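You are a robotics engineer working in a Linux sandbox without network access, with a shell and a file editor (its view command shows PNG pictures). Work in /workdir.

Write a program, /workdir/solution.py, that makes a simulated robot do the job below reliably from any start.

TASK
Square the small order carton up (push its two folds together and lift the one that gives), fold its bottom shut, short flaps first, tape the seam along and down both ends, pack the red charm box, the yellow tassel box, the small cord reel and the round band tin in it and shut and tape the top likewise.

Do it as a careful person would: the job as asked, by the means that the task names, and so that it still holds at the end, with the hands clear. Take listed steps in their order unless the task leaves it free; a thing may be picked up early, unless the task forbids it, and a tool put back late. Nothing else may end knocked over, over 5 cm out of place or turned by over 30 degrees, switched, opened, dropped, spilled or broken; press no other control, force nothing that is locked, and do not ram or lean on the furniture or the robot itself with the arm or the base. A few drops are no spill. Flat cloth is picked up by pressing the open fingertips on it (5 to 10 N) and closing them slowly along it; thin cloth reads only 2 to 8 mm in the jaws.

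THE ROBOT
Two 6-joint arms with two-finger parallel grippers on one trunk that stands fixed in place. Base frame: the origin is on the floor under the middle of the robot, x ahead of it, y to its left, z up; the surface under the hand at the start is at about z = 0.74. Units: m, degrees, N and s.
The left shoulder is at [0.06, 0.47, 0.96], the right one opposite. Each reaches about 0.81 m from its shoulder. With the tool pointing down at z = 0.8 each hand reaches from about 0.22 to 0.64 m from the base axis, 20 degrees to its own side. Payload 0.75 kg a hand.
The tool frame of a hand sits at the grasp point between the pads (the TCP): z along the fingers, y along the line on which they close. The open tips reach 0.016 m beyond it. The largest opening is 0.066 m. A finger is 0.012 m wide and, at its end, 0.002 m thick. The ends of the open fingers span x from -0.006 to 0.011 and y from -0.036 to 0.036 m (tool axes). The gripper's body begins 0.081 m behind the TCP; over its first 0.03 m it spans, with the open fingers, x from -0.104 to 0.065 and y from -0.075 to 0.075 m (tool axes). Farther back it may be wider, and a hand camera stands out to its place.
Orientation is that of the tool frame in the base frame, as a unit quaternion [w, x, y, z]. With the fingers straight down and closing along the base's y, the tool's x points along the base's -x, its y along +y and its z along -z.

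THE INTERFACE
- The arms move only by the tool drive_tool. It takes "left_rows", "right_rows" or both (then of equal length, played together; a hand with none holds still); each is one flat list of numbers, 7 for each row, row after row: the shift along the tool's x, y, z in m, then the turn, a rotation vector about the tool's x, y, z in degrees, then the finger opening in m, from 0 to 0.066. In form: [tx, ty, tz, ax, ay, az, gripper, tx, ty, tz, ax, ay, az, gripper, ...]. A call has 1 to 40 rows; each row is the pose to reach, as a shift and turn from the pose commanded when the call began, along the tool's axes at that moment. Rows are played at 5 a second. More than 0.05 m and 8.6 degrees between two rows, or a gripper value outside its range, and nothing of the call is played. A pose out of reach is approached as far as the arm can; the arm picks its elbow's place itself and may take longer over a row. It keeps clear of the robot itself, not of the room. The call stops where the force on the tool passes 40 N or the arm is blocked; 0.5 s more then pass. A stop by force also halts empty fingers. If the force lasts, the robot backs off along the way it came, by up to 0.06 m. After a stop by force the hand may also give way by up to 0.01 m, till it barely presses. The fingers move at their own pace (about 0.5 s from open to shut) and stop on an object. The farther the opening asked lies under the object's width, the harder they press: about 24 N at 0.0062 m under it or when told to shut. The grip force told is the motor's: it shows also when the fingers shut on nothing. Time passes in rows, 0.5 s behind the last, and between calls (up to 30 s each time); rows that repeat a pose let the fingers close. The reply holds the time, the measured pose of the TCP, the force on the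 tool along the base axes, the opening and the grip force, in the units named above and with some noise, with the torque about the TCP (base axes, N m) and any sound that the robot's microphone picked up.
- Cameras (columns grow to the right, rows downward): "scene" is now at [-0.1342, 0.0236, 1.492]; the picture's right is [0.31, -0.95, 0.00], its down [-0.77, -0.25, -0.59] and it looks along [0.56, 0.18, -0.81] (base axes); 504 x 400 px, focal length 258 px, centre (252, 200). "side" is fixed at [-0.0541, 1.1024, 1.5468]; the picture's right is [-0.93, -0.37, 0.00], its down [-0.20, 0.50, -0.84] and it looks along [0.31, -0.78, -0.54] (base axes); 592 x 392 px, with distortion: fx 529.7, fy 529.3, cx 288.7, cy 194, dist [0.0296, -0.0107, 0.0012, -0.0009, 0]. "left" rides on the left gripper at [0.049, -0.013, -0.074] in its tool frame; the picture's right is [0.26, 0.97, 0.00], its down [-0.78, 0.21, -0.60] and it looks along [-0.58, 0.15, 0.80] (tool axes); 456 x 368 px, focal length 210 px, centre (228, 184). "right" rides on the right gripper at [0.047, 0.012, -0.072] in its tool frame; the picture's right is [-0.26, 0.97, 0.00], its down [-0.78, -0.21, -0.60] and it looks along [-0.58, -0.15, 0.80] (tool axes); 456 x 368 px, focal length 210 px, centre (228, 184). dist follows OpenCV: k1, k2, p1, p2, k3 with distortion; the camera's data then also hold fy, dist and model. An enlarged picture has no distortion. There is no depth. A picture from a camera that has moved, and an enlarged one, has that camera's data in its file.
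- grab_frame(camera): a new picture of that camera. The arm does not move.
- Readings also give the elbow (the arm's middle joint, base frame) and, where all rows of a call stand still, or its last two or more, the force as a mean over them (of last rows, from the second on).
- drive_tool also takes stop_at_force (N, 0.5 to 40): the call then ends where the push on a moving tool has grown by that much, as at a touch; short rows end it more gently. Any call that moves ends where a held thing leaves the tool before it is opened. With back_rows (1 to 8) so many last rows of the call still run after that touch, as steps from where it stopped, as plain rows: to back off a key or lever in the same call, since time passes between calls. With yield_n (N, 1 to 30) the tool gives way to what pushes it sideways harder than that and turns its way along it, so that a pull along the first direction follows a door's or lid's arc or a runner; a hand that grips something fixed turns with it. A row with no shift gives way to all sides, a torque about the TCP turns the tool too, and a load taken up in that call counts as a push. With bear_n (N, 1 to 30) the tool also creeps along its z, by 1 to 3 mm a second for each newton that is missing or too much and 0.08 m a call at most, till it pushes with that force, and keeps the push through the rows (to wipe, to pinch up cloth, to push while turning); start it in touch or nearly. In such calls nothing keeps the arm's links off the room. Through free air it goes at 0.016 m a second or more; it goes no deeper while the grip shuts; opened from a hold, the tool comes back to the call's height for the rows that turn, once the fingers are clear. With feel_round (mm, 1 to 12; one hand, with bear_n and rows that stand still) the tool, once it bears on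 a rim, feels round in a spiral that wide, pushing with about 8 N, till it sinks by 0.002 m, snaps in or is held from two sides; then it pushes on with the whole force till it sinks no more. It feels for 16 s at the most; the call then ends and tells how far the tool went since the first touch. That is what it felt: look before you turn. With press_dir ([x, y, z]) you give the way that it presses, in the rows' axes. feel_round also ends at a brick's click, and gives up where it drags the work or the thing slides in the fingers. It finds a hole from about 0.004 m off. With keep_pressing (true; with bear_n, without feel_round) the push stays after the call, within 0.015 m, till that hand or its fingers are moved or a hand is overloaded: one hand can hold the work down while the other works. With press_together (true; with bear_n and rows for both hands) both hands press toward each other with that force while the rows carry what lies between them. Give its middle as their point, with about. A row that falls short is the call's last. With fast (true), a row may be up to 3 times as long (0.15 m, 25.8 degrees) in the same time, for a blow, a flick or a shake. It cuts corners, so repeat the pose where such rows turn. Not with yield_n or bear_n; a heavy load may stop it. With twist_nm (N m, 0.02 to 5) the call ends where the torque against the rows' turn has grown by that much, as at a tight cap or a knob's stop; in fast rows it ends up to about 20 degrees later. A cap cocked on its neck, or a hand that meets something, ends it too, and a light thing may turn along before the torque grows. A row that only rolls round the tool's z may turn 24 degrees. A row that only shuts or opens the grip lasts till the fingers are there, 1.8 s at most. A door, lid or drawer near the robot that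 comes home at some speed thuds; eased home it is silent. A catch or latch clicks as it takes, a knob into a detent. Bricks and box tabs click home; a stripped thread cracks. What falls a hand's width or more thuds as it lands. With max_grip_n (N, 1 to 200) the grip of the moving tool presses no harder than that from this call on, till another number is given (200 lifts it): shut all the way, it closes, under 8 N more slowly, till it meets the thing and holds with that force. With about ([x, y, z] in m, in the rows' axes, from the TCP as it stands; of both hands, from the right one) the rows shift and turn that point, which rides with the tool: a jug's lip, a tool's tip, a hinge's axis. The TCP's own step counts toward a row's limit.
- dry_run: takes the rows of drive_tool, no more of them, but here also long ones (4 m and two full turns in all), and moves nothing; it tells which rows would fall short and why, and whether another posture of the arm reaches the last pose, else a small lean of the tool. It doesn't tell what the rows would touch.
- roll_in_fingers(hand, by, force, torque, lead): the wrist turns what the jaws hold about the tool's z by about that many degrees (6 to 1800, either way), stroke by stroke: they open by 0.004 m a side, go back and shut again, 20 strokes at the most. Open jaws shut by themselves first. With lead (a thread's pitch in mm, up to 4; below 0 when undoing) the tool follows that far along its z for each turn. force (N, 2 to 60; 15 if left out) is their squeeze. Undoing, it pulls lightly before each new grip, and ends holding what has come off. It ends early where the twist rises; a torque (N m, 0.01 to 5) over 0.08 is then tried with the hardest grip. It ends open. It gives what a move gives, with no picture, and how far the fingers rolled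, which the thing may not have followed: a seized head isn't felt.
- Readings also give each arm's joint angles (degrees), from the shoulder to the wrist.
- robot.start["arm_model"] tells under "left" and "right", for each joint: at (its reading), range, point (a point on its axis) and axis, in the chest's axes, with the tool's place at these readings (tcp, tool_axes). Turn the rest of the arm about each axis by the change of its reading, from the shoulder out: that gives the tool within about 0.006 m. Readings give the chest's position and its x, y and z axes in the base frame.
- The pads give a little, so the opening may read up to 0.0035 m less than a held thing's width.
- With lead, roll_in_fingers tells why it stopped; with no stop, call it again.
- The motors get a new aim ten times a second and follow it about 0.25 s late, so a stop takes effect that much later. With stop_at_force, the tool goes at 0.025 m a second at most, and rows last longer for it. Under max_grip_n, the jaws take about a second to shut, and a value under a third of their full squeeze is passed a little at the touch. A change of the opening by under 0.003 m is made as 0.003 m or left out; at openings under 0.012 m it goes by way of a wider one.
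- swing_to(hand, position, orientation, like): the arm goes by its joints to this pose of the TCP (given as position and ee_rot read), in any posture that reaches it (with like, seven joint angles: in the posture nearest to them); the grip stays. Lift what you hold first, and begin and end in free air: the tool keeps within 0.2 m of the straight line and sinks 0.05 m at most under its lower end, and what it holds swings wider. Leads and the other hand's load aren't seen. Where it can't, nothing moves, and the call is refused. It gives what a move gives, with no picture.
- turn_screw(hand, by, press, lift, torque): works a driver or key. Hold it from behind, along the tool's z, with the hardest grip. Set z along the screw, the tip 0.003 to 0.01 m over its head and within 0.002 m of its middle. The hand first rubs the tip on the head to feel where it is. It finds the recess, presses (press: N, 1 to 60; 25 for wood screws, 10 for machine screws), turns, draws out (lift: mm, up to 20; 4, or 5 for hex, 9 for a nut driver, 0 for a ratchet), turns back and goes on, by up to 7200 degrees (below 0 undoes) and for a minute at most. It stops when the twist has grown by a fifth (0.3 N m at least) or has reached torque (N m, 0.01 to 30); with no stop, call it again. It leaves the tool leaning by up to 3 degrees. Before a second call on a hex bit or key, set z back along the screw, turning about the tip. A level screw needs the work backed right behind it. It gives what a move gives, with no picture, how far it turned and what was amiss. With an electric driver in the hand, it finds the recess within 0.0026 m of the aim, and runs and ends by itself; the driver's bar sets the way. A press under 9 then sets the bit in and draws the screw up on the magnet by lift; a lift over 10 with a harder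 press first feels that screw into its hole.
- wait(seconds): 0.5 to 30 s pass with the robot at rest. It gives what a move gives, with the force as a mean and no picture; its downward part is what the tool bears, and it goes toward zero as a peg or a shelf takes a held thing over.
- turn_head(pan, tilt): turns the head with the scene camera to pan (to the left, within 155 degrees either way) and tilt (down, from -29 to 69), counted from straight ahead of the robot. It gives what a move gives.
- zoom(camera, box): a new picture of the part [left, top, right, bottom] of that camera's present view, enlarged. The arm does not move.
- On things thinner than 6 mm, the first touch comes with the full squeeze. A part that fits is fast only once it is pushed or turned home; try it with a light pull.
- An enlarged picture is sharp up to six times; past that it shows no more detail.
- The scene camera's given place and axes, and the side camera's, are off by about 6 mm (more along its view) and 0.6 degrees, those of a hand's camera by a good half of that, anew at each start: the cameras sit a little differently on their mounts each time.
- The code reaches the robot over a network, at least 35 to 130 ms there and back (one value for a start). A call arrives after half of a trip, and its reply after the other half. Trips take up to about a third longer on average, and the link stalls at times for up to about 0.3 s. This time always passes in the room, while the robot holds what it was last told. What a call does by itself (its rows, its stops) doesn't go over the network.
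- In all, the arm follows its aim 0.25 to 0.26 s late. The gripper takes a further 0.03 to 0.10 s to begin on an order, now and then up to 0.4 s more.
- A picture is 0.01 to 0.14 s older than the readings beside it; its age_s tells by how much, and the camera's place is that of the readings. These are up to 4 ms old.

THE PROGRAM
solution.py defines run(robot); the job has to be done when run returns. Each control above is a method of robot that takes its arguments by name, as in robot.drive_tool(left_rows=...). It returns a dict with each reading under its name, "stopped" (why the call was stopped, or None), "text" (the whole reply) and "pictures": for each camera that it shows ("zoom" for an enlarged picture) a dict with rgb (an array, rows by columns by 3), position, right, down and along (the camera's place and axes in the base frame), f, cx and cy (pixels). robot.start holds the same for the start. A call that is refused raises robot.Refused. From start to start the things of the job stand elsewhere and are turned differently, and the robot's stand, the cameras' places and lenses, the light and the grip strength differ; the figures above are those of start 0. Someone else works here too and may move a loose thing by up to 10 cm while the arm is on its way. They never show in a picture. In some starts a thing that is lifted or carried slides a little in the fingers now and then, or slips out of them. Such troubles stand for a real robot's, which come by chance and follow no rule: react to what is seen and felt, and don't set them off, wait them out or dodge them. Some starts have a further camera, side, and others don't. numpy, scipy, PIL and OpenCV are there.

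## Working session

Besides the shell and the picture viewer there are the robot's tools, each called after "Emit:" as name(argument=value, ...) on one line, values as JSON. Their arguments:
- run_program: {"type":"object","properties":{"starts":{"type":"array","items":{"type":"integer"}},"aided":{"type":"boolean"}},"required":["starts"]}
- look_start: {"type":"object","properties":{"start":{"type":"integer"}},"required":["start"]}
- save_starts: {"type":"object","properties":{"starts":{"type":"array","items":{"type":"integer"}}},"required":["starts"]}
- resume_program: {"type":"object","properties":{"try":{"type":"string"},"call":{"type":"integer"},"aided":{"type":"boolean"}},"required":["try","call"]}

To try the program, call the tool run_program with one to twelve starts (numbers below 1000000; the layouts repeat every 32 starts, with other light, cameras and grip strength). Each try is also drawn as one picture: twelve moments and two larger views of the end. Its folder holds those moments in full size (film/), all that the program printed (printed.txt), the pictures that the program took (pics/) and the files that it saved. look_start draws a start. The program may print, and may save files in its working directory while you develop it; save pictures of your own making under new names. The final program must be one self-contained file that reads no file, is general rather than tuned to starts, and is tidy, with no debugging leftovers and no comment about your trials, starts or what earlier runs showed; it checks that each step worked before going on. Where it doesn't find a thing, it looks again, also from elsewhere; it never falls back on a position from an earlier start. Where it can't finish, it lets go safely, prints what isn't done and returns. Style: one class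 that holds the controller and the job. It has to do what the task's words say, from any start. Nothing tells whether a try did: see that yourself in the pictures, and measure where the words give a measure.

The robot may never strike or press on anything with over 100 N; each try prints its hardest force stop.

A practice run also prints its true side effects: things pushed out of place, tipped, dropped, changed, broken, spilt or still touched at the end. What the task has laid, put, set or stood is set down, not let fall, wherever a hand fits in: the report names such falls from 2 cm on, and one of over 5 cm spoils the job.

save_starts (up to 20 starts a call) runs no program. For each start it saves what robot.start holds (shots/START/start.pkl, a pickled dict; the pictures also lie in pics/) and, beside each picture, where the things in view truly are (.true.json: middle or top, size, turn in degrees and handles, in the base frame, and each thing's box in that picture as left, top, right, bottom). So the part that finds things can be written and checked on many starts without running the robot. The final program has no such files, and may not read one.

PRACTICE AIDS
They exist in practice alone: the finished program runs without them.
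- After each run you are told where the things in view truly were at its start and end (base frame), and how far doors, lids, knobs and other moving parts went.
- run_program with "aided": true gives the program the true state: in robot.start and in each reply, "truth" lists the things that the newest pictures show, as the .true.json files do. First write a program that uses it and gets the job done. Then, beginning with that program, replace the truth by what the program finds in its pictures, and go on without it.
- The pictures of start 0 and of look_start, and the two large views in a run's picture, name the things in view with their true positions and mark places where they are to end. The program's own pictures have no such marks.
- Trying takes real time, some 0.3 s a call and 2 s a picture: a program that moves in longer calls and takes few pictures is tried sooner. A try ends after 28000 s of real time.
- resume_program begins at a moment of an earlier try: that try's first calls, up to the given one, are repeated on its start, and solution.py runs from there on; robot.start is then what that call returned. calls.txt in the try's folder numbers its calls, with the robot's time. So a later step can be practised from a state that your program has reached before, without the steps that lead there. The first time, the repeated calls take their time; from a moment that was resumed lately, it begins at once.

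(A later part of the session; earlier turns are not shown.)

Emit:
run_program(starts=[33,34,35,36,37,38,42,43,49,53,59,62], aided=true)

```text
start 33: the program ran to its end; ended at 128 s after 72 calls; force stops 0; side effects: none; picture: runs/043_start33/film.png
truly, at the start (base frame, m): small order carton middle [0.382, 0.135, 0.742], turned -90.0 degrees; red charm box middle [0.344, 0.331, 0.758], turned 79.0 degrees; small order carton inside top [0.337, 0.135, 0.828], turned -90.0 degrees; yellow tassel box middle [0.461, 0.319, 0.756], turned 41.0 degrees; small cord reel middle [0.291, -0.211, 0.759], turned 142.0 degrees; round band tin middle [0.402, -0.225, 0.755], turned -90.0 degrees; small order carton back wall middle [0.382, -0.035, 0.752], turned to 178.0 degrees (shut 90.0, open 0.0); small order carton back bottom flap middle [0.288, -0.035, 0.752], turned to 0.0 degrees (shut 90.0, open 0.0); small order carton back top flap middle [0.476, -0.035, 0.752], turned to 0.0 degrees (shut 90.0, open 0.0); small order carton left top flap middle [0.472, 0.17, 0.749], turned to 0.0 degrees (shut 90.0, open 0.0); small order carton left wall middle [0.382, 0.17, 0.749], turned to 2.0 degrees (shut 90.0, open 0.0); small order carton front bottom flap middle [0.288, 0.135, 0.742], turned to 0.0 degrees (shut 90.0, open 0.0); small order carton front top flap middle [0.476, 0.135, 0.742], turned to 0.0 degrees (shut 90.0, open 0.0); small order carton left bottom flap middle [0.292, 0.17, 0.749], turned to 0.0 degrees (shut 90.0, open 0.0); red tape gun middle [0.411, -0.338, 0.769], turned 5.0 degrees; white yarn cone middle [0.657, 0.55, 0.807], turned 90.0 degrees
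truly, at the end (base frame, m): small order carton middle [0.382, 0.135, 0.742], turned -90.0 degrees; red charm box middle [0.344, 0.331, 0.758], turned 79.0 degrees; small order carton inside top [0.337, 0.135, 0.828], turned -90.0 degrees; yellow tassel box middle [0.461, 0.319, 0.756], turned 41.0 degrees; small cord reel middle [0.291, -0.211, 0.759], turned 142.0 degrees; round band tin middle [0.402, -0.225, 0.755], turned -90.0 degrees; small order carton left bottom flap middle [0.292, 0.17, 0.749], turned to 0.0 degrees (shut 90.0, open 0.0); red tape gun middle [0.411, -0.338, 0.769], turned 5.0 degrees; small order carton front bottom flap middle [0.288, 0.135, 0.742], turned to 0.0 degrees (shut 90.0, open 0.0); small order carton left wall middle [0.382, 0.17, 0.749], turned to 2.0 degrees (shut 90.0, open 0.0); small order carton left top flap middle [0.472, 0.17, 0.749], turned to 0.0 degrees (shut 90.0, open 0.0); small order carton front top flap middle [0.476, 0.135, 0.742], turned to 0.0 degrees (shut 90.0, open 0.0); small order carton back bottom flap middle [0.288, -0.035, 0.752], turned to 0.0 degrees (shut 90.0, open 0.0); small order carton back wall middle [0.382, -0.035, 0.752], turned to 178.0 degrees (shut 90.0, open 0.0); small order carton right bottom flap middle [0.292, -0.07, 0.745], turned to -0.0 degrees (shut 90.0, open 0.0); small order carton right wall middle [0.382, -0.07, 0.745], turned to 2.0 degrees (shut 90.0, open 0.0)
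truly, parts that move: small order carton back wall turns from 90 (shut) to 0 (open) degrees: 178 at the start, 178 to 178 on the way, 178 at the end; small order carton back bottom flap turns from 90 (shut) to 0 (open) degrees: 0 at the start, 0 to 0 on the way, 0 at the end; small order carton back top flap turns from 90 (shut) to 0 (open) degrees: 0 at the start, 0 to 0 on the way, 0 at the end; small order carton left top flap turns from 90 (shut) to 0 (open) degrees: 0 at the start, 0 to 0 on the way, 0 at the end; small order carton left wall turns from 90 (shut) to 0 (open) degrees: 2 at the start, 2 to 2 on the way, 2 at the end; small order carton front bottom flap turns from 90 (shut) to 0 (open) degrees: 0 at the start, 0 to 0 on the way, 0 at the end; small order carton front top flap turns from 90 (shut) to 0 (open) degrees: 0 at the start, 0 to 0 on the way, 0 at the end; small order carton left bottom flap turns from 90 (shut) to 0 (open) degrees: 0 at the start, 0 to 0 on the way, 0 at the end
84.01480484008789

start 34: the program ran to its end; ended at 113 s after 68 calls; force stops 0; side effects: none; picture: runs/043_start34/film.png
truly, at the start (base frame, m): small order carton middle [0.464, 0.158, 0.742], turned -92.0 degrees; red charm box middle [0.38, 0.356, 0.758], turned -53.0 degrees; small order carton inside top [0.419, 0.16, 0.828], turned -92.0 degrees; yellow tassel box middle [0.57, 0.349, 0.756], turned 171.0 degrees; small cord reel middle [0.293, -0.185, 0.759], turned -68.0 degrees; round band tin middle [0.53, -0.217, 0.755], turned -103.0 degrees; small order carton left wall middle [0.465, 0.194, 0.749], turned to 2.0 degrees (shut 90.0, open 0.0); small order carton back bottom flap middle [0.366, -0.009, 0.752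], turned to 0.0 degrees (shut 90.0, open 0.0); small order carton left bottom flap middle [0.375, 0.196, 0.749], turned to 0.0 degrees (shut 90.0, open 0.0); small order carton left top flap middle [0.555, 0.191, 0.749], turned to 0.0 degrees (shut 90.0, open 0.0); small order carton front bottom flap middle [0.37, 0.161, 0.742], turned to 0.0 degrees (shut 90.0, open 0.0); small order carton back wall middle [0.459, -0.011, 0.752], turned to 178.0 degrees (shut 90.0, open 0.0); small order carton front top flap middle [0.558, 0.156, 0.742], turned to 0.0 degrees (shut 90.0, open 0.0); small order carton back top flap middle [0.553, -0.014, 0.752], turned to 0.0 degrees (shut 90.0, open 0.0); white yarn cone middle [0.707, 0.55, 0.807], turned 90.0 degrees; gold yarn cone middle [0.797, 0.42, 0.807], turned 90.0 degrees
truly, at the end (base frame, m): small order carton middle [0.464, 0.158, 0.742], turned -92.0 degrees; red charm box middle [0.38, 0.356, 0.758], turned -53.0 degrees; small order carton inside top [0.419, 0.16, 0.828], turned -92.0 degrees; yellow tassel box middle [0.57, 0.349, 0.756], turned 171.0 degrees; small cord reel middle [0.293, -0.185, 0.759], turned -68.0 degrees; round band tin middle [0.53, -0.217, 0.755], turned -103.0 degrees; small order carton back bottom flap middle [0.366, -0.009, 0.752], turned to 0.0 degrees (shut 90.0, open 0.0); small order carton left bottom flap middle [0.375, 0.196, 0.749], turned to 0.0 degrees (shut 90.0, open 0.0); small order carton front bottom flap middle [0.37, 0.161, 0.742], turned to 0.0 degrees (shut 90.0, open 0.0); small order carton back wall middle [0.459, -0.011, 0.752], turned to 178.0 degrees (shut 90.0, open 0.0); small order carton left wall middle [0.465, 0.194, 0.749], turned to 2.0 degrees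 (shut 90.0, open 0.0); small order carton back top flap middle [0.553, -0.014, 0.752], turned to 0.0 degrees (shut 90.0, open 0.0); red tape gun middle [0.511, -0.362, 0.769], turned 11.0 degrees; small order carton left top flap middle [0.555, 0.191, 0.749], turned to 0.0 degrees (shut 90.0, open 0.0); small order carton front top flap middle [0.558, 0.156, 0.742], turned to 0.0 degrees (shut 90.0, open 0.0); carton leaflet middle [0.789, 0.001, 0.873], turned -86.0 degrees
truly, parts that move: small order carton left wall turns from 90 (shut) to 0 (open) degrees: 2 at the start, 2 to 2 on the way, 2 at the end; small order carton back bottom flap turns from 90 (shut) to 0 (open) degrees: 0 at the start, 0 to 0 on the way, 0 at the end; small order carton left bottom flap turns from 90 (shut) to 0 (open) degrees: 0 at the start, 0 to 0 on the way, 0 at the end; small order carton left top flap turns from 90 (shut) to 0 (open) degrees: 0 at the start, 0 to 0 on the way, 0 at the end; small order carton front bottom flap turns from 90 (shut) to 0 (open) degrees: 0 at the start, 0 to 0 on the way, 0 at the end; small order carton back wall turns from 90 (shut) to 0 (open) degrees: 178 at the start, 178 to 178 on the way, 178 at the end; small order carton front top flap turns from 90 (shut) to 0 (open) degrees: 0 at the start, 0 to 0 on the way, 0 at the end; small order carton back top flap turns from 90 (shut) to 0 (open) degrees: 0 at the start, 0 to 0 on the way, 0 at the end
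no route right [ 0.43894635 -0.393324    0.85199022] [  11.5442556     7.64065432  127.27392881   -0.51993194   23.08716568
 -179.01708059]
73.24250054359436

start 35: the program ran to its end; ended at 120 s after 70 calls; force stops 0; side effects: none; picture: runs/043_start35/film.png
truly, at the start (base frame, m): small order carton middle [0.482, 0.085, 0.742], turned -90.0 degrees; red charm box middle [0.385, 0.302, 0.758], turned 31.0 degrees; small order carton inside top [0.437, 0.085, 0.828], turned -90.0 degrees; yellow tassel box middle [0.58, 0.335, 0.756], turned -119.0 degrees; small cord reel middle [0.578, -0.247, 0.759], turned -15.0 degrees; round band tin middle [0.444, -0.256, 0.755], turned 23.0 degrees; small order carton back bottom flap middle [0.388, -0.085, 0.752], turned to 0.0 degrees (shut 90.0, open 0.0); small order carton back wall middle [0.482, -0.085, 0.752], turned to 178.0 degrees (shut 90.0, open 0.0); small order carton left bottom flap middle [0.392, 0.12, 0.749], turned to 0.0 degrees (shut 90.0, open 0.0); small order carton front bottom flap middle [0.388, 0.085, 0.742], turned to 0.0 degrees (shut 90.0, open 0.0); small order carton left wall middle [0.482, 0.12, 0.749], turned to 2.0 degrees (shut 90.0, open 0.0); small order carton back top flap middle [0.576, -0.085, 0.752], turned to 0.0 degrees (shut 90.0, open 0.0); small order carton left top flap middle [0.572, 0.12, 0.749], turned to 0.0 degrees (shut 90.0, open 0.0); small order carton front top flap middle [0.576, 0.085, 0.742], turned to 0.0 degrees (shut 90.0, open 0.0); red tape gun middle [0.511, -0.388, 0.769], turned 5.0 degrees
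truly, at the end (base frame, m): small order carton middle [0.482, 0.085, 0.742], turned -90.0 degrees; red charm box middle [0.385, 0.302, 0.758], turned 31.0 degrees; small order carton inside top [0.437, 0.085, 0.828], turned -90.0 degrees; yellow tassel box middle [0.58, 0.335, 0.756], turned -119.0 degrees; small cord reel middle [0.578, -0.247, 0.759], turned -15.0 degrees; round band tin middle [0.444, -0.256, 0.755], turned 23.0 degrees; small order carton back bottom flap middle [0.388, -0.085, 0.752], turned to 0.0 degrees (shut 90.0, open 0.0); small order carton back wall middle [0.482, -0.085, 0.752], turned to 178.0 degrees (shut 90.0, open 0.0); small order carton back top flap middle [0.576, -0.085, 0.752], turned to 0.0 degrees (shut 90.0, open 0.0); red tape gun middle [0.511, -0.388, 0.769], turned 5.0 degrees; small order carton front bottom flap middle [0.388, 0.085, 0.742], turned to 0.0 degrees (shut 90.0, open 0.0); small order carton left bottom flap middle [0.392, 0.12, 0.749], turned to 0.0 degrees (shut 90.0, open 0.0); small order carton left wall middle [0.482, 0.12, 0.749], turned to 2.0 degrees (shut 90.0, open 0.0); small order carton front top flap middle [0.576, 0.085, 0.742], turned to 0.0 degrees (shut 90.0, open 0.0); small order carton left top flap middle [0.572, 0.12, 0.749], turned to 0.0 degrees (shut 90.0, open 0.0)
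truly, parts that move: small order carton back bottom flap turns from 90 (shut) to 0 (open) degrees: 0 at the start, 0 to 0 on the way, 0 at the end; small order carton back wall turns from 90 (shut) to 0 (open) degrees: 178 at the start, 178 to 178 on the way, 178 at the end; small order carton left bottom flap turns from 90 (shut) to 0 (open) degrees: 0 at the start, 0 to 0 on the way, 0 at the end; small order carton front bottom flap turns from 90 (shut) to 0 (open) degrees: 0 at the start, 0 to 0 on the way, 0 at the end; small order carton left wall turns from 90 (shut) to 0 (open) degrees: 2 at the start, 2 to 2 on the way, 2 at the end; small order carton back top flap turns from 90 (shut) to 0 (open) degrees: 0 at the start, 0 to 0 on the way, 0 at the end; small order carton left top flap turns from 90 (shut) to 0 (open) degrees: 0 at the start, 0 to 0 on the way, 0 at the end; small order carton front top flap turns from 90 (shut) to 0 (open) degrees: 0 at the start, 0 to 0 on the way, 0 at the end
79.50693202018738

start 36: the program ran to its end; ended at 124 s after 71 calls; force stops 0; side effects: none; picture: runs/043_start36/film.png
truly, at the start (base frame, m): small order carton middle [0.303, 0.154, 0.742], turned -82.0 degrees; red charm box middle [0.31, 0.366, 0.758], turned 0.0 degrees; small order carton inside top [0.259, 0.149, 0.828], turned -82.0 degrees; yellow tassel box middle [0.541, 0.374, 0.756], turned -102.0 degrees; small cord reel middle [0.362, -0.2, 0.759], turned 77.0 degrees; round band tin middle [0.509, -0.179, 0.755], turned -79.0 degrees; small order carton back wall middle [0.325, -0.014, 0.752], turned to 178.0 degrees (shut 90.0, open 0.0); small order carton back top flap middle [0.418, -0.001, 0.752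], turned to 0.0 degrees (shut 90.0, open 0.0); small order carton back bottom flap middle [0.232, -0.026, 0.752], turned to 0.0 degrees (shut 90.0, open 0.0); small order carton left top flap middle [0.387, 0.201, 0.749], turned to 0.0 degrees (shut 90.0, open 0.0); white yarn cone middle [0.657, 0.55, 0.807], turned 90.0 degrees; small order carton front top flap middle [0.396, 0.167, 0.742], turned to 0.0 degrees (shut 90.0, open 0.0); small order carton left wall middle [0.298, 0.189, 0.749], turned to 2.0 degrees (shut 90.0, open 0.0); small order carton front bottom flap middle [0.21, 0.142, 0.742], turned to 0.0 degrees (shut 90.0, open 0.0); gold yarn cone middle [0.747, 0.42, 0.807], turned 90.0 degrees; small order carton left bottom flap middle [0.209, 0.177, 0.749], turned to 0.0 degrees (shut 90.0, open 0.0)
truly, at the end (base frame, m): small order carton middle [0.303, 0.154, 0.742], turned -82.0 degrees; red charm box middle [0.31, 0.366, 0.758], turned 0.0 degrees; small order carton inside top [0.259, 0.149, 0.828], turned -82.0 degrees; yellow tassel box middle [0.541, 0.374, 0.756], turned -102.0 degrees; small cord reel middle [0.362, -0.2, 0.759], turned 77.0 degrees; round band tin middle [0.509, -0.179, 0.755], turned -79.0 degrees; red tape gun middle [0.432, -0.354, 0.769], turned 3.0 degrees; small order carton front top flap middle [0.396, 0.167, 0.742], turned to 0.0 degrees (shut 90.0, open 0.0); small order carton left top flap middle [0.387, 0.201, 0.749], turned to 0.0 degrees (shut 90.0, open 0.0); small order carton left wall middle [0.298, 0.189, 0.749], turned to 2.0 degrees (shut 90.0, open 0.0); small order carton back top flap middle [0.418, -0.001, 0.752], turned to 0.0 degrees (shut 90.0, open 0.0); small order carton back wall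 middle [0.325, -0.014, 0.752], turned to 178.0 degrees (shut 90.0, open 0.0); small order carton right top flap middle [0.419, -0.037, 0.745], turned to -0.0 degrees (shut 90.0, open 0.0); small order carton right wall middle [0.33, -0.049, 0.745], turned to 2.0 degrees (shut 90.0, open 0.0); small order carton front bottom flap middle [0.21, 0.142, 0.742], turned to 0.0 degrees (shut 90.0, open 0.0); small order carton left bottom flap middle [0.209, 0.177, 0.749], turned to 0.0 degrees (shut 90.0, open 0.0)
truly, parts that move: small order carton back wall turns from 90 (shut) to 0 (open) degrees: 178 at the start, 178 to 178 on the way, 178 at the end; small order carton back top flap turns from 90 (shut) to 0 (open) degrees: 0 at the start, 0 to 0 on the way, 0 at the end; small order carton back bottom flap turns from 90 (shut) to 0 (open) degrees: 0 at the start, 0 to 0 on the way, 0 at the end; small order carton left top flap turns from 90 (shut) to 0 (open) degrees: 0 at the start, 0 to 0 on the way, 0 at the end; small order carton front top flap turns from 90 (shut) to 0 (open) degrees: 0 at the start, 0 to 0 on the way, 0 at the end; small order carton left wall turns from 90 (shut) to 0 (open) degrees: 2 at the start, 2 to 2 on the way, 2 at the end; small order carton front bottom flap turns from 90 (shut) to 0 (open) degrees: 0 at the start, 0 to 0 on the way, 0 at the end; small order carton left bottom flap turns from 90 (shut) to 0 (open) degrees: 0 at the start, 0 to 0 on the way, 0 at the end
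85.55593490600586

start 37: the program ran to its end; ended at 93 s after 66 calls; force stops 0; side effects: none; picture: runs/043_start37/film.png
truly, at the start (base frame, m): small order carton middle [0.432, 0.035, 0.742], turned -90.0 degrees; red charm box middle [0.51, 0.212, 0.758], turned 163.0 degrees; small order carton inside top [0.387, 0.035, 0.828], turned -90.0 degrees; yellow tassel box middle [0.428, 0.364, 0.756], turned 176.0 degrees; small cord reel middle [0.357, -0.335, 0.759], turned -90.0 degrees; round band tin middle [0.553, -0.308, 0.755], turned -155.0 degrees; small order carton back bottom flap middle [0.338, -0.135, 0.752], turned to 0.0 degrees (shut 90.0, open 0.0); small order carton back wall middle [0.432, -0.135, 0.752], turned to 178.0 degrees (shut 90.0, open 0.0); small order carton left bottom flap middle [0.342, 0.07, 0.749], turned to 0.0 degrees (shut 90.0, open 0.0); small order carton front bottom flap middle [0.338, 0.035, 0.742], turned to 0.0 degrees (shut 90.0, open 0.0); small order carton left wall middle [0.432, 0.07, 0.749], turned to 2.0 degrees (shut 90.0, open 0.0); small order carton back top flap middle [0.526, -0.135, 0.752], turned to 0.0 degrees (shut 90.0, open 0.0); small order carton left top flap middle [0.522, 0.07, 0.749], turned to 0.0 degrees (shut 90.0, open 0.0); small order carton front top flap middle [0.526, 0.035, 0.742], turned to 0.0 degrees (shut 90.0, open 0.0); red tape gun middle [0.461, -0.438, 0.769], turned 5.0 degrees
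truly, at the end (base frame, m): small order carton middle [0.432, 0.035, 0.742], turned -90.0 degrees; red charm box middle [0.51, 0.212, 0.758], turned 163.0 degrees; small order carton inside top [0.387, 0.035, 0.828], turned -90.0 degrees; yellow tassel box middle [0.428, 0.364, 0.756], turned 176.0 degrees; small cord reel middle [0.357, -0.335, 0.759], turned -90.0 degrees; round band tin middle [0.553, -0.308, 0.755], turned -155.0 degrees; small order carton back bottom flap middle [0.338, -0.135, 0.752], turned to 0.0 degrees (shut 90.0, open 0.0); small order carton back wall middle [0.432, -0.135, 0.752], turned to 178.0 degrees (shut 90.0, open 0.0); small order carton left bottom flap middle [0.342, 0.07, 0.749], turned to 0.0 degrees (shut 90.0, open 0.0); small order carton front bottom flap middle [0.338, 0.035, 0.742], turned to 0.0 degrees (shut 90.0, open 0.0); small order carton left wall middle [0.432, 0.07, 0.749], turned to 2.0 degrees (shut 90.0, open 0.0); small order carton back top flap middle [0.526, -0.135, 0.752], turned to 0.0 degrees (shut 90.0, open 0.0); small order carton left top flap middle [0.522, 0.07, 0.749], turned to 0.0 degrees (shut 90.0, open 0.0); small order carton front top flap middle [0.526, 0.035, 0.742], turned to 0.0 degrees (shut 90.0, open 0.0); red tape gun middle [0.461, -0.438, 0.769], turned 5.0 degrees
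truly, parts that move: small order carton back bottom flap turns from 90 (shut) to 0 (open) degrees: 0 at the start, 0 to 0 on the way, 0 at the end; small order carton back wall turns from 90 (shut) to 0 (open) degrees: 178 at the start, 178 to 178 on the way, 178 at the end; small order carton left bottom flap turns from 90 (shut) to 0 (open) degrees: 0 at the start, 0 to 0 on the way, 0 at the end; small order carton front bottom flap turns from 90 (shut) to 0 (open) degrees: 0 at the start, 0 to 0 on the way, 0 at the end; small order carton left wall turns from 90 (shut) to 0 (open) degrees: 2 at the start, 2 to 2 on the way, 2 at the end; small order carton back top flap turns from 90 (shut) to 0 (open) degrees: 0 at the start, 0 to 0 on the way, 0 at the end; small order carton left top flap turns from 90 (shut) to 0 (open) degrees: 0 at the start, 0 to 0 on the way, 0 at the end; small order carton front top flap turns from 90 (shut) to 0 (open) degrees: 0 at the start, 0 to 0 on the way, 0 at the end
65.28469944000244

start 38: the program ran to its end; ended at 99 s after 65 calls; force stops 0; side effects: none; picture: runs/043_start38/film.png
truly, at the start (base frame, m): small order carton middle [0.466, -0.043, 0.742], turned -82.0 degrees; red charm box middle [0.368, 0.224, 0.758], turned 154.0 degrees; small order carton inside top [0.422, -0.049, 0.828], turned -82.0 degrees; yellow tassel box middle [0.508, 0.327, 0.756], turned 67.0 degrees; small cord reel middle [0.324, -0.385, 0.759], turned 87.0 degrees; round band tin middle [0.577, -0.363, 0.755], turned -115.0 degrees; small order carton back bottom flap middle [0.397, -0.224, 0.752], turned to 0.0 degrees (shut 90.0, open 0.0); small order carton front bottom flap middle [0.373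, -0.056, 0.742], turned to 0.0 degrees (shut 90.0, open 0.0); small order carton left bottom flap middle [0.372, -0.02, 0.749], turned to 0.0 degrees (shut 90.0, open 0.0); small order carton back wall middle [0.49, -0.211, 0.752], turned to 178.0 degrees (shut 90.0, open 0.0); small order carton left wall middle [0.461, -0.008, 0.749], turned to 2.0 degrees (shut 90.0, open 0.0); small order carton left top flap middle [0.551, 0.004, 0.749], turned to 0.0 degrees (shut 90.0, open 0.0); small order carton back top flap middle [0.582, -0.198, 0.752], turned to 0.0 degrees (shut 90.0, open 0.0); small order carton front top flap middle [0.559, -0.03, 0.742], turned to 0.0 degrees (shut 90.0, open 0.0)
truly, at the end (base frame, m): small order carton middle [0.466, -0.043, 0.742], turned -82.0 degrees; red charm box middle [0.368, 0.224, 0.758], turned 154.0 degrees; small order carton inside top [0.422, -0.049, 0.828], turned -82.0 degrees; yellow tassel box middle [0.508, 0.327, 0.756], turned 67.0 degrees; small cord reel middle [0.324, -0.385, 0.759], turned 87.0 degrees; round band tin middle [0.577, -0.363, 0.755], turned -115.0 degrees; small order carton back bottom flap middle [0.397, -0.224, 0.752], turned to 0.0 degrees (shut 90.0, open 0.0); small order carton right bottom flap middle [0.405, -0.258, 0.745], turned to -0.0 degrees (shut 90.0, open 0.0); small order carton back wall middle [0.49, -0.211, 0.752], turned to 178.0 degrees (shut 90.0, open 0.0); small order carton front bottom flap middle [0.373, -0.056, 0.742], turned to 0.0 degrees (shut 90.0, open 0.0); small order carton left wall middle [0.461, -0.008, 0.749], turned to 2.0 degrees (shut 90.0, open 0.0); small order carton left bottom flap middle [0.372, -0.02, 0.749], turned to 0.0 degrees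 (shut 90.0, open 0.0); small order carton left top flap middle [0.551, 0.004, 0.749], turned to 0.0 degrees (shut 90.0, open 0.0); small order carton back top flap middle [0.582, -0.198, 0.752], turned to 0.0 degrees (shut 90.0, open 0.0); small order carton front top flap middle [0.559, -0.03, 0.742], turned to 0.0 degrees (shut 90.0, open 0.0); white yarn cone middle [0.707, 0.4, 0.807], turned 90.0 degrees
truly, parts that move: small order carton back bottom flap turns from 90 (shut) to 0 (open) degrees: 0 at the start, 0 to 0 on the way, 0 at the end; small order carton front bottom flap turns from 90 (shut) to 0 (open) degrees: 0 at the start, 0 to 0 on the way, 0 at the end; small order carton left bottom flap turns from 90 (shut) to 0 (open) degrees: 0 at the start, 0 to 0 on the way, 0 at the end; small order carton back wall turns from 90 (shut) to 0 (open) degrees: 178 at the start, 178 to 178 on the way, 178 at the end; small order carton left wall turns from 90 (shut) to 0 (open) degrees: 2 at the start, 2 to 2 on the way, 2 at the end; small order carton left top flap turns from 90 (shut) to 0 (open) degrees: 0 at the start, 0 to 0 on the way, 0 at the end; small order carton back top flap turns from 90 (shut) to 0 (open) degrees: 0 at the start, 0 to 0 on the way, 0 at the end; small order carton front top flap turns from 90 (shut) to 0 (open) degrees: 0 at the start, 0 to 0 on the way, 0 at the end
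no route right [ 0.4279365  -0.51688884  0.85199022] [ -7.58198283   5.3108642  130.63679572   1.57738426  22.06748555
 177.07127841]
67.72839713096619

start 42: the program ran to its end; ended at 107 s after 67 calls; force stops 0; side effects: none; picture: runs/043_start42/film.png
truly, at the start (base frame, m): small order carton middle [0.403, -0.041, 0.742], turned -85.0 degrees; red charm box middle [0.375, 0.216, 0.758], turned 102.0 degrees; small order carton inside top [0.359, -0.045, 0.828], turned -85.0 degrees; yellow tassel box middle [0.545, 0.146, 0.756], turned 12.0 degrees; small cord reel middle [0.36, -0.381, 0.759], turned -7.0 degrees; round band tin middle [0.462, -0.375, 0.755], turned -67.0 degrees; small order carton left wall middle [0.4, -0.006, 0.749], turned to 2.0 degrees (shut 90.0, open 0.0); small order carton left bottom flap middle [0.31, -0.015, 0.749], turned to 0.0 degrees (shut 90.0, open 0.0); small order carton front bottom flap middle [0.31, -0.05, 0.742], turned to 0.0 degrees (shut 90.0, open 0.0); small order carton left top flap middle [0.49, 0.002, 0.749], turned to 0.0 degrees (shut 90.0, open 0.0); small order carton front top flap middle [0.497, -0.032, 0.742], turned to 0.0 degrees (shut 90.0, open 0.0); small order carton back bottom flap middle [0.326, -0.219, 0.752], turned to 0.0 degrees (shut 90.0, open 0.0); small order carton back wall middle [0.419, -0.21, 0.752], turned to 178.0 degrees (shut 90.0, open 0.0); small order carton back top flap middle [0.513, -0.201, 0.752], turned to 0.0 degrees (shut 90.0, open 0.0)
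truly, at the end (base frame, m): small order carton middle [0.403, -0.041, 0.742], turned -85.0 degrees; red charm box middle [0.375, 0.216, 0.758], turned 102.0 degrees; small order carton inside top [0.359, -0.045, 0.828], turned -85.0 degrees; yellow tassel box middle [0.545, 0.146, 0.756], turned 12.0 degrees; small cord reel middle [0.36, -0.381, 0.759], turned -7.0 degrees; round band tin middle [0.462, -0.375, 0.755], turned -67.0 degrees; small order carton back wall middle [0.419, -0.21, 0.752], turned to 178.0 degrees (shut 90.0, open 0.0); small order carton back bottom flap middle [0.326, -0.219, 0.752], turned to 0.0 degrees (shut 90.0, open 0.0); small order carton right bottom flap middle [0.333, -0.254, 0.745], turned to -0.0 degrees (shut 90.0, open 0.0); small order carton back top flap middle [0.513, -0.201, 0.752], turned to 0.0 degrees (shut 90.0, open 0.0); small order carton front bottom flap middle [0.31, -0.05, 0.742], turned to 0.0 degrees (shut 90.0, open 0.0); small order carton left wall middle [0.4, -0.006, 0.749], turned to 2.0 degrees (shut 90.0, open 0.0); small order carton left bottom flap middle [0.31, -0.015, 0.749], turned to 0.0 degrees (shut 90.0, open 0.0); small order carton front top flap middle [0.497, -0.032, 0.742], turned to 0.0 degrees (shut 90.0, open 0.0); small order carton left top flap middle [0.49, 0.002, 0.749], turned to 0.0 degrees (shut 90.0, open 0.0); white yarn cone middle [0.757, 0.4, 0.807], turned 90.0 degrees
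truly, parts that move: small order carton left wall turns from 90 (shut) to 0 (open) degrees: 2 at the start, 2 to 2 on the way, 2 at the end; small order carton left bottom flap turns from 90 (shut) to 0 (open) degrees: 0 at the start, 0 to 0 on the way, 0 at the end; small order carton front bottom flap turns from 90 (shut) to 0 (open) degrees: 0 at the start, 0 to 0 on the way, 0 at the end; small order carton left top flap turns from 90 (shut) to 0 (open) degrees: 0 at the start, 0 to 0 on the way, 0 at the end; small order carton front top flap turns from 90 (shut) to 0 (open) degrees: 0 at the start, 0 to 0 on the way, 0 at the end; small order carton back bottom flap turns from 90 (shut) to 0 (open) degrees: 0 at the start, 0 to 0 on the way, 0 at the end; small order carton back wall turns from 90 (shut) to 0 (open) degrees: 178 at the start, 178 to 178 on the way, 178 at the end; small order carton back top flap turns from 90 (shut) to 0 (open) degrees: 0 at the start, 0 to 0 on the way, 0 at the end
74.32533288002014

start 43: the program ran to its end; ended at 96 s after 67 calls; force stops 0; side effects: none; picture: runs/043_start43/film.png
truly, at the start (base frame, m): red charm box middle [0.395, 0.205, 0.758], turned 5.0 degrees; small order carton inside top [0.449, 0.019, 0.828], turned -112.0 degrees; yellow tassel box middle [0.531, 0.279, 0.756], turned -41.0 degrees; small cord reel middle [0.365, -0.31, 0.759], turned 94.0 degrees; round band tin middle [0.586, -0.314, 0.755], turned 77.0 degrees; small order carton back bottom flap middle [0.339, -0.119, 0.752], turned to 0.0 degrees (shut 90.0, open 0.0); small order carton back wall middle [0.426, -0.155, 0.752], turned to 178.0 degrees (shut 90.0, open 0.0); small order carton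 back top flap middle [0.513, -0.19, 0.752], turned to 0.0 degrees (shut 90.0, open 0.0); small order carton front bottom flap middle [0.404, 0.038, 0.742], turned to 0.0 degrees (shut 90.0, open 0.0); small order carton left bottom flap middle [0.421, 0.069, 0.749], turned to 0.0 degrees (shut 90.0, open 0.0); small order carton left wall middle [0.504, 0.035, 0.749], turned to 2.0 degrees (shut 90.0, open 0.0); small order carton front top flap middle [0.577, -0.033, 0.742], turned to 0.0 degrees (shut 90.0, open 0.0); small order carton left top flap middle [0.587, 0.001, 0.749], turned to 0.0 degrees (shut 90.0, open 0.0)
truly, at the end (base frame, m): small order carton middle [0.491, 0.002, 0.742], turned -112.0 degrees; red charm box middle [0.395, 0.205, 0.758], turned 5.0 degrees; small order carton inside top [0.449, 0.019, 0.828], turned -112.0 degrees; yellow tassel box middle [0.531, 0.279, 0.756], turned -41.0 degrees; small cord reel middle [0.365, -0.31, 0.759], turned 94.0 degrees; round band tin middle [0.586, -0.314, 0.755], turned 77.0 degrees; small order carton left bottom flap middle [0.421, 0.069, 0.749], turned to 0.0 degrees (shut 90.0, open 0.0); small order carton front bottom flap middle [0.404, 0.038, 0.742], turned to 0.0 degrees (shut 90.0, open 0.0); small order carton left wall middle [0.504, 0.035, 0.749], turned to 2.0 degrees (shut 90.0, open 0.0); small order carton back wall middle [0.426, -0.155, 0.752], turned to 178.0 degrees (shut 90.0, open 0.0); small order carton back bottom flap middle [0.339, -0.119, 0.752], turned to 0.0 degrees (shut 90.0, open 0.0); small order carton back top flap middle [0.513, -0.19, 0.752], turned to 0.0 degrees (shut 90.0, open 0.0); small order carton left top flap middle [0.587, 0.001, 0.749],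 turned to 0.0 degrees (shut 90.0, open 0.0); small order carton front top flap middle [0.577, -0.033, 0.742], turned to 0.0 degrees (shut 90.0, open 0.0); red tape gun middle [0.532, -0.528, 0.769], turned -6.0 degrees; white yarn cone middle [0.757, 0.4, 0.807], turned 90.0 degrees
truly, parts that move: small order carton back bottom flap turns from 90 (shut) to 0 (open) degrees: 0 at the start, 0 to 0 on the way, 0 at the end; small order carton back wall turns from 90 (shut) to 0 (open) degrees: 178 at the start, 178 to 178 on the way, 178 at the end; small order carton back top flap turns from 90 (shut) to 0 (open) degrees: 0 at the start, 0 to 0 on the way, 0 at the end; small order carton front bottom flap turns from 90 (shut) to 0 (open) degrees: 0 at the start, 0 to 0 on the way, 0 at the end; small order carton left bottom flap turns from 90 (shut) to 0 (open) degrees: 0 at the start, 0 to 0 on the way, 0 at the end; small order carton left wall turns from 90 (shut) to 0 (open) degrees: 2 at the start, 2 to 2 on the way, 2 at the end; small order carton front top flap turns from 90 (shut) to 0 (open) degrees: 0 at the start, 0 to 0 on the way, 0 at the end; small order carton left top flap turns from 90 (shut) to 0 (open) degrees: 0 at the start, 0 to 0 on the way, 0 at the end
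no route right [ 0.4539365  -0.53688884  0.85199022] [-10.47492033   9.57171652 124.40413804   4.09834369  24.13953845
 172.10872437]
68.90909194946289

start 49: the program ran to its end; ended at 116 s after 67 calls; force stops 0; side effects: none; picture: runs/043_start49/film.png
truly, at the start (base frame, m): red charm box middle [0.386, 0.251, 0.758], turned 38.0 degrees; small order carton inside top [0.383, 0.056, 0.828], turned -111.0 degrees; yellow tassel box middle [0.5, 0.261, 0.756], turned -93.0 degrees; small cord reel middle [0.298, -0.295, 0.759], turned 89.0 degrees; round band tin middle [0.466, -0.301, 0.755], turned -99.0 degrees; small order carton left bottom flap middle [0.353, 0.105, 0.749], turned to 0.0 degrees (shut 90.0, open 0.0); small order carton front bottom flap middle [0.337, 0.074, 0.742], turned to 0.0 degrees (shut 90.0, open 0.0); small order carton left wall middle [0.437, 0.074, 0.749], turned to 2.0 degrees (shut 90.0, open 0.0); small order carton back bottom flap middle [0.277, -0.086, 0.752], turned to 0.0 degrees (shut 90.0, open 0.0); small order carton left top flap middle [0.521, 0.042, 0.749], turned to 0.0 degrees (shut 90.0, open 0.0); small order carton back wall middle [0.365, -0.118, 0.752], turned to 178.0 degrees (shut 90.0, open 0.0); small order carton front top flap middle [0.512, 0.008, 0.742], turned to 0.0 degrees (shut 90.0, open 0.0); small order carton back top flap middle [0.453, -0.151, 0.752], turned to 0.0 degrees (shut 90.0, open 0.0); white yarn cone middle [0.657, 0.45, 0.807], turned 90.0 degrees; carton leaflet middle [0.714, 0.031, 0.873], turned -96.0 degrees
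truly, at the end (base frame, m): small order carton middle [0.424, 0.041, 0.742], turned -111.0 degrees; red charm box middle [0.386, 0.251, 0.758], turned 38.0 degrees; small order carton inside top [0.383, 0.056, 0.828], turned -111.0 degrees; yellow tassel box middle [0.5, 0.261, 0.756], turned -93.0 degrees; small cord reel middle [0.298, -0.295, 0.759], turned 89.0 degrees; round band tin middle [0.466, -0.301, 0.755], turned -99.0 degrees; red tape gun middle [0.502, -0.445, 0.769], turned 5.0 degrees; small order carton left bottom flap middle [0.353, 0.105, 0.749], turned to 0.0 degrees (shut 90.0, open 0.0); small order carton back top flap middle [0.453, -0.151, 0.752], turned to 0.0 degrees (shut 90.0, open 0.0); small order carton front bottom flap middle [0.337, 0.074, 0.742], turned to 0.0 degrees (shut 90.0, open 0.0); small order carton left wall middle [0.437, 0.074, 0.749], turned to 2.0 degrees (shut 90.0, open 0.0); small order carton back wall middle [0.365, -0.118, 0.752], turned to 178.0 degrees (shut 90.0, open 0.0); small order carton left top flap middle [0.521, 0.042, 0.749], turned to 0.0 degrees (shut 90.0, open 0.0); small order carton front top flap middle [0.512, 0.008, 0.742], turned to 0.0 degrees (shut 90.0, open 0.0); small order carton back bottom flap middle [0.277, -0.086, 0.752], turned to 0.0 degrees (shut 90.0, open 0.0); spare tape roll middle [0.777, -0.43, 0.764], turned 90.0 degrees
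truly, parts that move: small order carton left bottom flap turns from 90 (shut) to 0 (open) degrees: 0 at the start, 0 to 0 on the way, 0 at the end; small order carton front bottom flap turns from 90 (shut) to 0 (open) degrees: 0 at the start, 0 to 0 on the way, 0 at the end; small order carton left wall turns from 90 (shut) to 0 (open) degrees: 2 at the start, 2 to 2 on the way, 2 at the end; small order carton back bottom flap turns from 90 (shut) to 0 (open) degrees: 0 at the start, 0 to 0 on the way, 0 at the end; small order carton left top flap turns from 90 (shut) to 0 (open) degrees: 0 at the start, 0 to 0 on the way, 0 at the end; small order carton back wall turns from 90 (shut) to 0 (open) degrees: 178 at the start, 178 to 178 on the way, 178 at the end; small order carton front top flap turns from 90 (shut) to 0 (open) degrees: 0 at the start, 0 to 0 on the way, 0 at the end; small order carton back top flap turns from 90 (shut) to 0 (open) degrees: 0 at the start, 0 to 0 on the way, 0 at the end
80.47504496574402

start 53: the program ran to its end; ended at 113 s after 70 calls; force stops 0; side effects: none; picture: runs/043_start53/film.png
truly, at the start (base frame, m): small order carton middle [0.382, 0.085, 0.742], turned -90.0 degrees; red charm box middle [0.314, 0.348, 0.758], turned -11.0 degrees; small order carton inside top [0.337, 0.085, 0.828], turned -90.0 degrees; yellow tassel box middle [0.47, 0.308, 0.756], turned -64.0 degrees; small cord reel middle [0.503, -0.247, 0.759], turned -64.0 degrees; round band tin middle [0.368, -0.247, 0.755], turned -72.0 degrees; small order carton left wall middle [0.382, 0.12, 0.749], turned to 2.0 degrees (shut 90.0, open 0.0); small order carton left top flap middle [0.472, 0.12, 0.749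], turned to 0.0 degrees (shut 90.0, open 0.0); small order carton back wall middle [0.382, -0.085, 0.752], turned to 178.0 degrees (shut 90.0, open 0.0); small order carton back bottom flap middle [0.288, -0.085, 0.752], turned to 0.0 degrees (shut 90.0, open 0.0); small order carton front top flap middle [0.476, 0.085, 0.742], turned to 0.0 degrees (shut 90.0, open 0.0); small order carton left bottom flap middle [0.292, 0.12, 0.749], turned to 0.0 degrees (shut 90.0, open 0.0); small order carton back top flap middle [0.476, -0.085, 0.752], turned to 0.0 degrees (shut 90.0, open 0.0); small order carton front bottom flap middle [0.288, 0.085, 0.742], turned to 0.0 degrees (shut 90.0, open 0.0); white yarn cone middle [0.657, 0.5, 0.807], turned 90.0 degrees; gold yarn cone middle [0.747, 0.37, 0.807], turned 90.0 degrees
truly, at the end (base frame, m): small order carton middle [0.382, 0.085, 0.742], turned -90.0 degrees; red charm box middle [0.314, 0.348, 0.758], turned -11.0 degrees; small order carton inside top [0.337, 0.085, 0.828], turned -90.0 degrees; yellow tassel box middle [0.47, 0.308, 0.756], turned -64.0 degrees; small cord reel middle [0.503, -0.247, 0.759], turned -64.0 degrees; round band tin middle [0.368, -0.247, 0.755], turned -72.0 degrees; small order carton left bottom flap middle [0.292, 0.12, 0.749], turned to 0.0 degrees (shut 90.0, open 0.0); small order carton left wall middle [0.382, 0.12, 0.749], turned to 2.0 degrees (shut 90.0, open 0.0); small order carton front bottom flap middle [0.288, 0.085, 0.742], turned to 0.0 degrees (shut 90.0, open 0.0); small order carton back wall middle [0.382, -0.085, 0.752], turned to 178.0 degrees (shut 90.0, open 0.0); small order carton left top flap middle [0.472, 0.12, 0.749], turned to 0.0 degrees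 (shut 90.0, open 0.0); small order carton back top flap middle [0.476, -0.085, 0.752], turned to 0.0 degrees (shut 90.0, open 0.0); small order carton front top flap middle [0.476, 0.085, 0.742], turned to 0.0 degrees (shut 90.0, open 0.0); small order carton back bottom flap middle [0.288, -0.085, 0.752], turned to 0.0 degrees (shut 90.0, open 0.0); small order carton right bottom flap middle [0.292, -0.12, 0.745], turned to -0.0 degrees (shut 90.0, open 0.0); red tape gun middle [0.411, -0.388, 0.769], turned 5.0 degrees
truly, parts that move: small order carton left wall turns from 90 (shut) to 0 (open) degrees: 2 at the start, 2 to 2 on the way, 2 at the end; small order carton left top flap turns from 90 (shut) to 0 (open) degrees: 0 at the start, 0 to 0 on the way, 0 at the end; small order carton back wall turns from 90 (shut) to 0 (open) degrees: 178 at the start, 178 to 178 on the way, 178 at the end; small order carton back bottom flap turns from 90 (shut) to 0 (open) degrees: 0 at the start, 0 to 0 on the way, 0 at the end; small order carton front top flap turns from 90 (shut) to 0 (open) degrees: 0 at the start, 0 to 0 on the way, 0 at the end; small order carton left bottom flap turns from 90 (shut) to 0 (open) degrees: 0 at the start, 0 to 0 on the way, 0 at the end; small order carton back top flap turns from 90 (shut) to 0 (open) degrees: 0 at the start, 0 to 0 on the way, 0 at the end; small order carton front bottom flap turns from 90 (shut) to 0 (open) degrees: 0 at the start, 0 to 0 on the way, 0 at the end
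72.78779768943787

start 59: the program ran to its end; ended at 121 s after 71 calls; force stops 0; side effects: none; picture: runs/043_start59/film.png
truly, at the start (base frame, m): red charm box middle [0.32, 0.327, 0.758], turned -97.0 degrees; small order carton inside top [0.505, 0.02, 0.828], turned 173.0 degrees; yellow tassel box middle [0.478, 0.34, 0.756], turned -10.0 degrees; small cord reel middle [0.283, -0.311, 0.759], turned -137.0 degrees; round band tin middle [0.402, -0.325, 0.755], turned -90.0 degrees; small order carton back top flap middle [0.319, -0.096, 0.752], turned to 0.0 degrees (shut 90.0, open 0.0); small order carton back bottom flap middle [0.342, 0.09, 0.752], turned to 0.0 degrees (shut 90.0, open 0.0); small order carton front top flap middle [0.488, -0.117, 0.742], turned to 0.0 degrees (shut 90.0, open 0.0); small order carton right bottom flap middle [0.307, 0.091, 0.745], turned to -0.0 degrees (shut 90.0, open 0.0); small order carton left top flap middle [0.523, -0.117, 0.749], turned to 0.0 degrees (shut 90.0, open 0.0); small order carton back wall middle [0.331, -0.003, 0.752], turned to 178.0 degrees (shut 90.0, open 0.0); small order carton left wall middle [0.534, -0.028, 0.749], turned to 2.0 degrees (shut 90.0, open 0.0); red tape gun middle [0.411, -0.438, 0.769], turned 5.0 degrees; small order carton front bottom flap middle [0.511, 0.069, 0.742], turned to 0.0 degrees (shut 90.0, open 0.0); small order carton left bottom flap middle [0.545, 0.061, 0.749], turned to 0.0 degrees (shut 90.0, open 0.0)
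truly, at the end (base frame, m): red charm box middle [0.32, 0.327, 0.758], turned -97.0 degrees; small order carton inside top [0.505, 0.02, 0.828], turned 173.0 degrees; yellow tassel box middle [0.478, 0.34, 0.756], turned -10.0 degrees; small cord reel middle [0.283, -0.311, 0.759], turned -137.0 degrees; round band tin middle [0.402, -0.325, 0.755], turned -90.0 degrees; small order carton back bottom flap middle [0.342, 0.09, 0.752], turned to 0.0 degrees (shut 90.0, open 0.0); small order carton front bottom flap middle [0.511, 0.069, 0.742], turned to 0.0 degrees (shut 90.0, open 0.0); small order carton left bottom flap middle [0.545, 0.061, 0.749], turned to 0.0 degrees (shut 90.0, open 0.0); small order carton right bottom flap middle [0.307, 0.091, 0.745], turned to -0.0 degrees (shut 90.0, open 0.0); small order carton back top flap middle [0.319, -0.096, 0.752], turned to 0.0 degrees (shut 90.0, open 0.0); small order carton back wall middle [0.331, -0.003, 0.752], turned to 178.0 degrees (shut 90.0, open 0.0); small order carton front top flap middle [0.488, -0.117, 0.742], turned to 0.0 degrees (shut 90.0, open 0.0); small order carton left wall middle [0.534, -0.028, 0.749], turned to 2.0 degrees (shut 90.0, open 0.0); small order carton left top flap middle [0.523, -0.117, 0.749], turned to 0.0 degrees (shut 90.0, open 0.0); red tape gun middle [0.411, -0.438, 0.769], turned 5.0 degrees; gold yarn cone middle [0.747, 0.32, 0.807], turned 90.0 degrees
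truly, parts that move: small order carton back top flap turns from 90 (shut) to 0 (open) degrees: 0 at the start, 0 to 0 on the way, 0 at the end; small order carton back bottom flap turns from 90 (shut) to 0 (open) degrees: 0 at the start, 0 to 0 on the way, 0 at the end; small order carton front top flap turns from 90 (shut) to 0 (open) degrees: 0 at the start, 0 to 0 on the way, 0 at the end; small order carton right bottom flap turns from 90 (shut) to 0 (open) degrees: -0 at the start, -0 to -0 on the way, -0 at the end; small order carton left top flap turns from 90 (shut) to 0 (open) degrees: 0 at the start, 0 to 0 on the way, 0 at the end; small order carton back wall turns from 90 (shut) to 0 (open) degrees: 178 at the start, 178 to 178 on the way, 178 at the end; small order carton left wall turns from 90 (shut) to 0 (open) degrees: 2 at the start, 2 to 2 on the way, 2 at the end; small order carton front bottom flap turns from 90 (shut) to 0 (open) degrees: 0 at the start, 0 to 0 on the way, 0 at the end
84.39878249168396

start 62: the program ran to its end; ended at 119 s after 69 calls; force stops 0; side effects: none; picture: runs/043_start62/film.png
truly, at the start (base frame, m): red charm box middle [0.353, 0.405, 0.758], turned -108.0 degrees; small order carton inside top [0.35, 0.104, 0.828], turned -68.0 degrees; yellow tassel box middle [0.614, 0.361, 0.756], turned -176.0 degrees; small cord reel middle [0.335, -0.265, 0.759], turned -12.0 degrees; round band tin middle [0.638, -0.13, 0.755], turned 96.0 degrees; small order carton back bottom flap middle [0.369, -0.072, 0.752], turned to 0.0 degrees (shut 90.0, open 0.0); small order carton back wall middle [0.456, -0.036, 0.752], turned to 178.0 degrees (shut 90.0, open 0.0); small order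 carton front bottom flap middle [0.304, 0.085, 0.742], turned to 0.0 degrees (shut 90.0, open 0.0); small order carton left bottom flap middle [0.295, 0.119, 0.749], turned to 0.0 degrees (shut 90.0, open 0.0); small order carton left wall middle [0.378, 0.154, 0.749], turned to 2.0 degrees (shut 90.0, open 0.0); small order carton back top flap middle [0.543, 0.0, 0.752], turned to 0.0 degrees (shut 90.0, open 0.0); small order carton front top flap middle [0.478, 0.157, 0.742], turned to 0.0 degrees (shut 90.0, open 0.0); small order carton left top flap middle [0.461, 0.188, 0.749], turned to 0.0 degrees (shut 90.0, open 0.0); red tape gun middle [0.541, -0.335, 0.769], turned -2.0 degrees
truly, at the end (base frame, m): small order carton middle [0.391, 0.121, 0.742], turned -68.0 degrees; red charm box middle [0.353, 0.405, 0.758], turned -108.0 degrees; small order carton inside top [0.35, 0.104, 0.828], turned -68.0 degrees; yellow tassel box middle [0.614, 0.361, 0.756], turned -176.0 degrees; small cord reel middle [0.335, -0.265, 0.759], turned -12.0 degrees; round band tin middle [0.638, -0.13, 0.755], turned 96.0 degrees; small order carton left wall middle [0.378, 0.154, 0.749], turned to 2.0 degrees (shut 90.0, open 0.0); small order carton left bottom flap middle [0.295, 0.119, 0.749], turned to 0.0 degrees (shut 90.0, open 0.0); small order carton left top flap middle [0.461, 0.188, 0.749], turned to 0.0 degrees (shut 90.0, open 0.0); small order carton front bottom flap middle [0.304, 0.085, 0.742], turned to 0.0 degrees (shut 90.0, open 0.0); small order carton front top flap middle [0.478, 0.157, 0.742], turned to 0.0 degrees (shut 90.0, open 0.0); small order carton right bottom flap middle [0.386, -0.103, 0.745], turned to -0.0 degrees (shut 90.0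, open 0.0); small order carton back bottom flap middle [0.369, -0.072, 0.752], turned to 0.0 degrees (shut 90.0, open 0.0); small order carton back wall middle [0.456, -0.036, 0.752], turned to 178.0 degrees (shut 90.0, open 0.0); small order carton back top flap middle [0.543, 0.0, 0.752], turned to 0.0 degrees (shut 90.0, open 0.0); red tape gun middle [0.541, -0.335, 0.769], turned -2.0 degrees
truly, parts that move: small order carton back bottom flap turns from 90 (shut) to 0 (open) degrees: 0 at the start, 0 to 0 on the way, 0 at the end; small order carton back wall turns from 90 (shut) to 0 (open) degrees: 178 at the start, 178 to 178 on the way, 178 at the end; small order carton front bottom flap turns from 90 (shut) to 0 (open) degrees: 0 at the start, 0 to 0 on the way, 0 at the end; small order carton left bottom flap turns from 90 (shut) to 0 (open) degrees: 0 at the start, 0 to 0 on the way, 0 at the end; small order carton left wall turns from 90 (shut) to 0 (open) degrees: 2 at the start, 2 to 2 on the way, 2 at the end; small order carton back top flap turns from 90 (shut) to 0 (open) degrees: 0 at the start, 0 to 0 on the way, 0 at the end; small order carton front top flap turns from 90 (shut) to 0 (open) degrees: 0 at the start, 0 to 0 on the way, 0 at the end; small order carton left top flap turns from 90 (shut) to 0 (open) degrees: 0 at the start, 0 to 0 on the way, 0 at the end
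no route right [ 0.638      -0.1402606   0.88819078] [ 24.32950085  68.22247837  11.50822025  18.16627892  91.65460421
 116.2375776 ]
77.24595284461975
```

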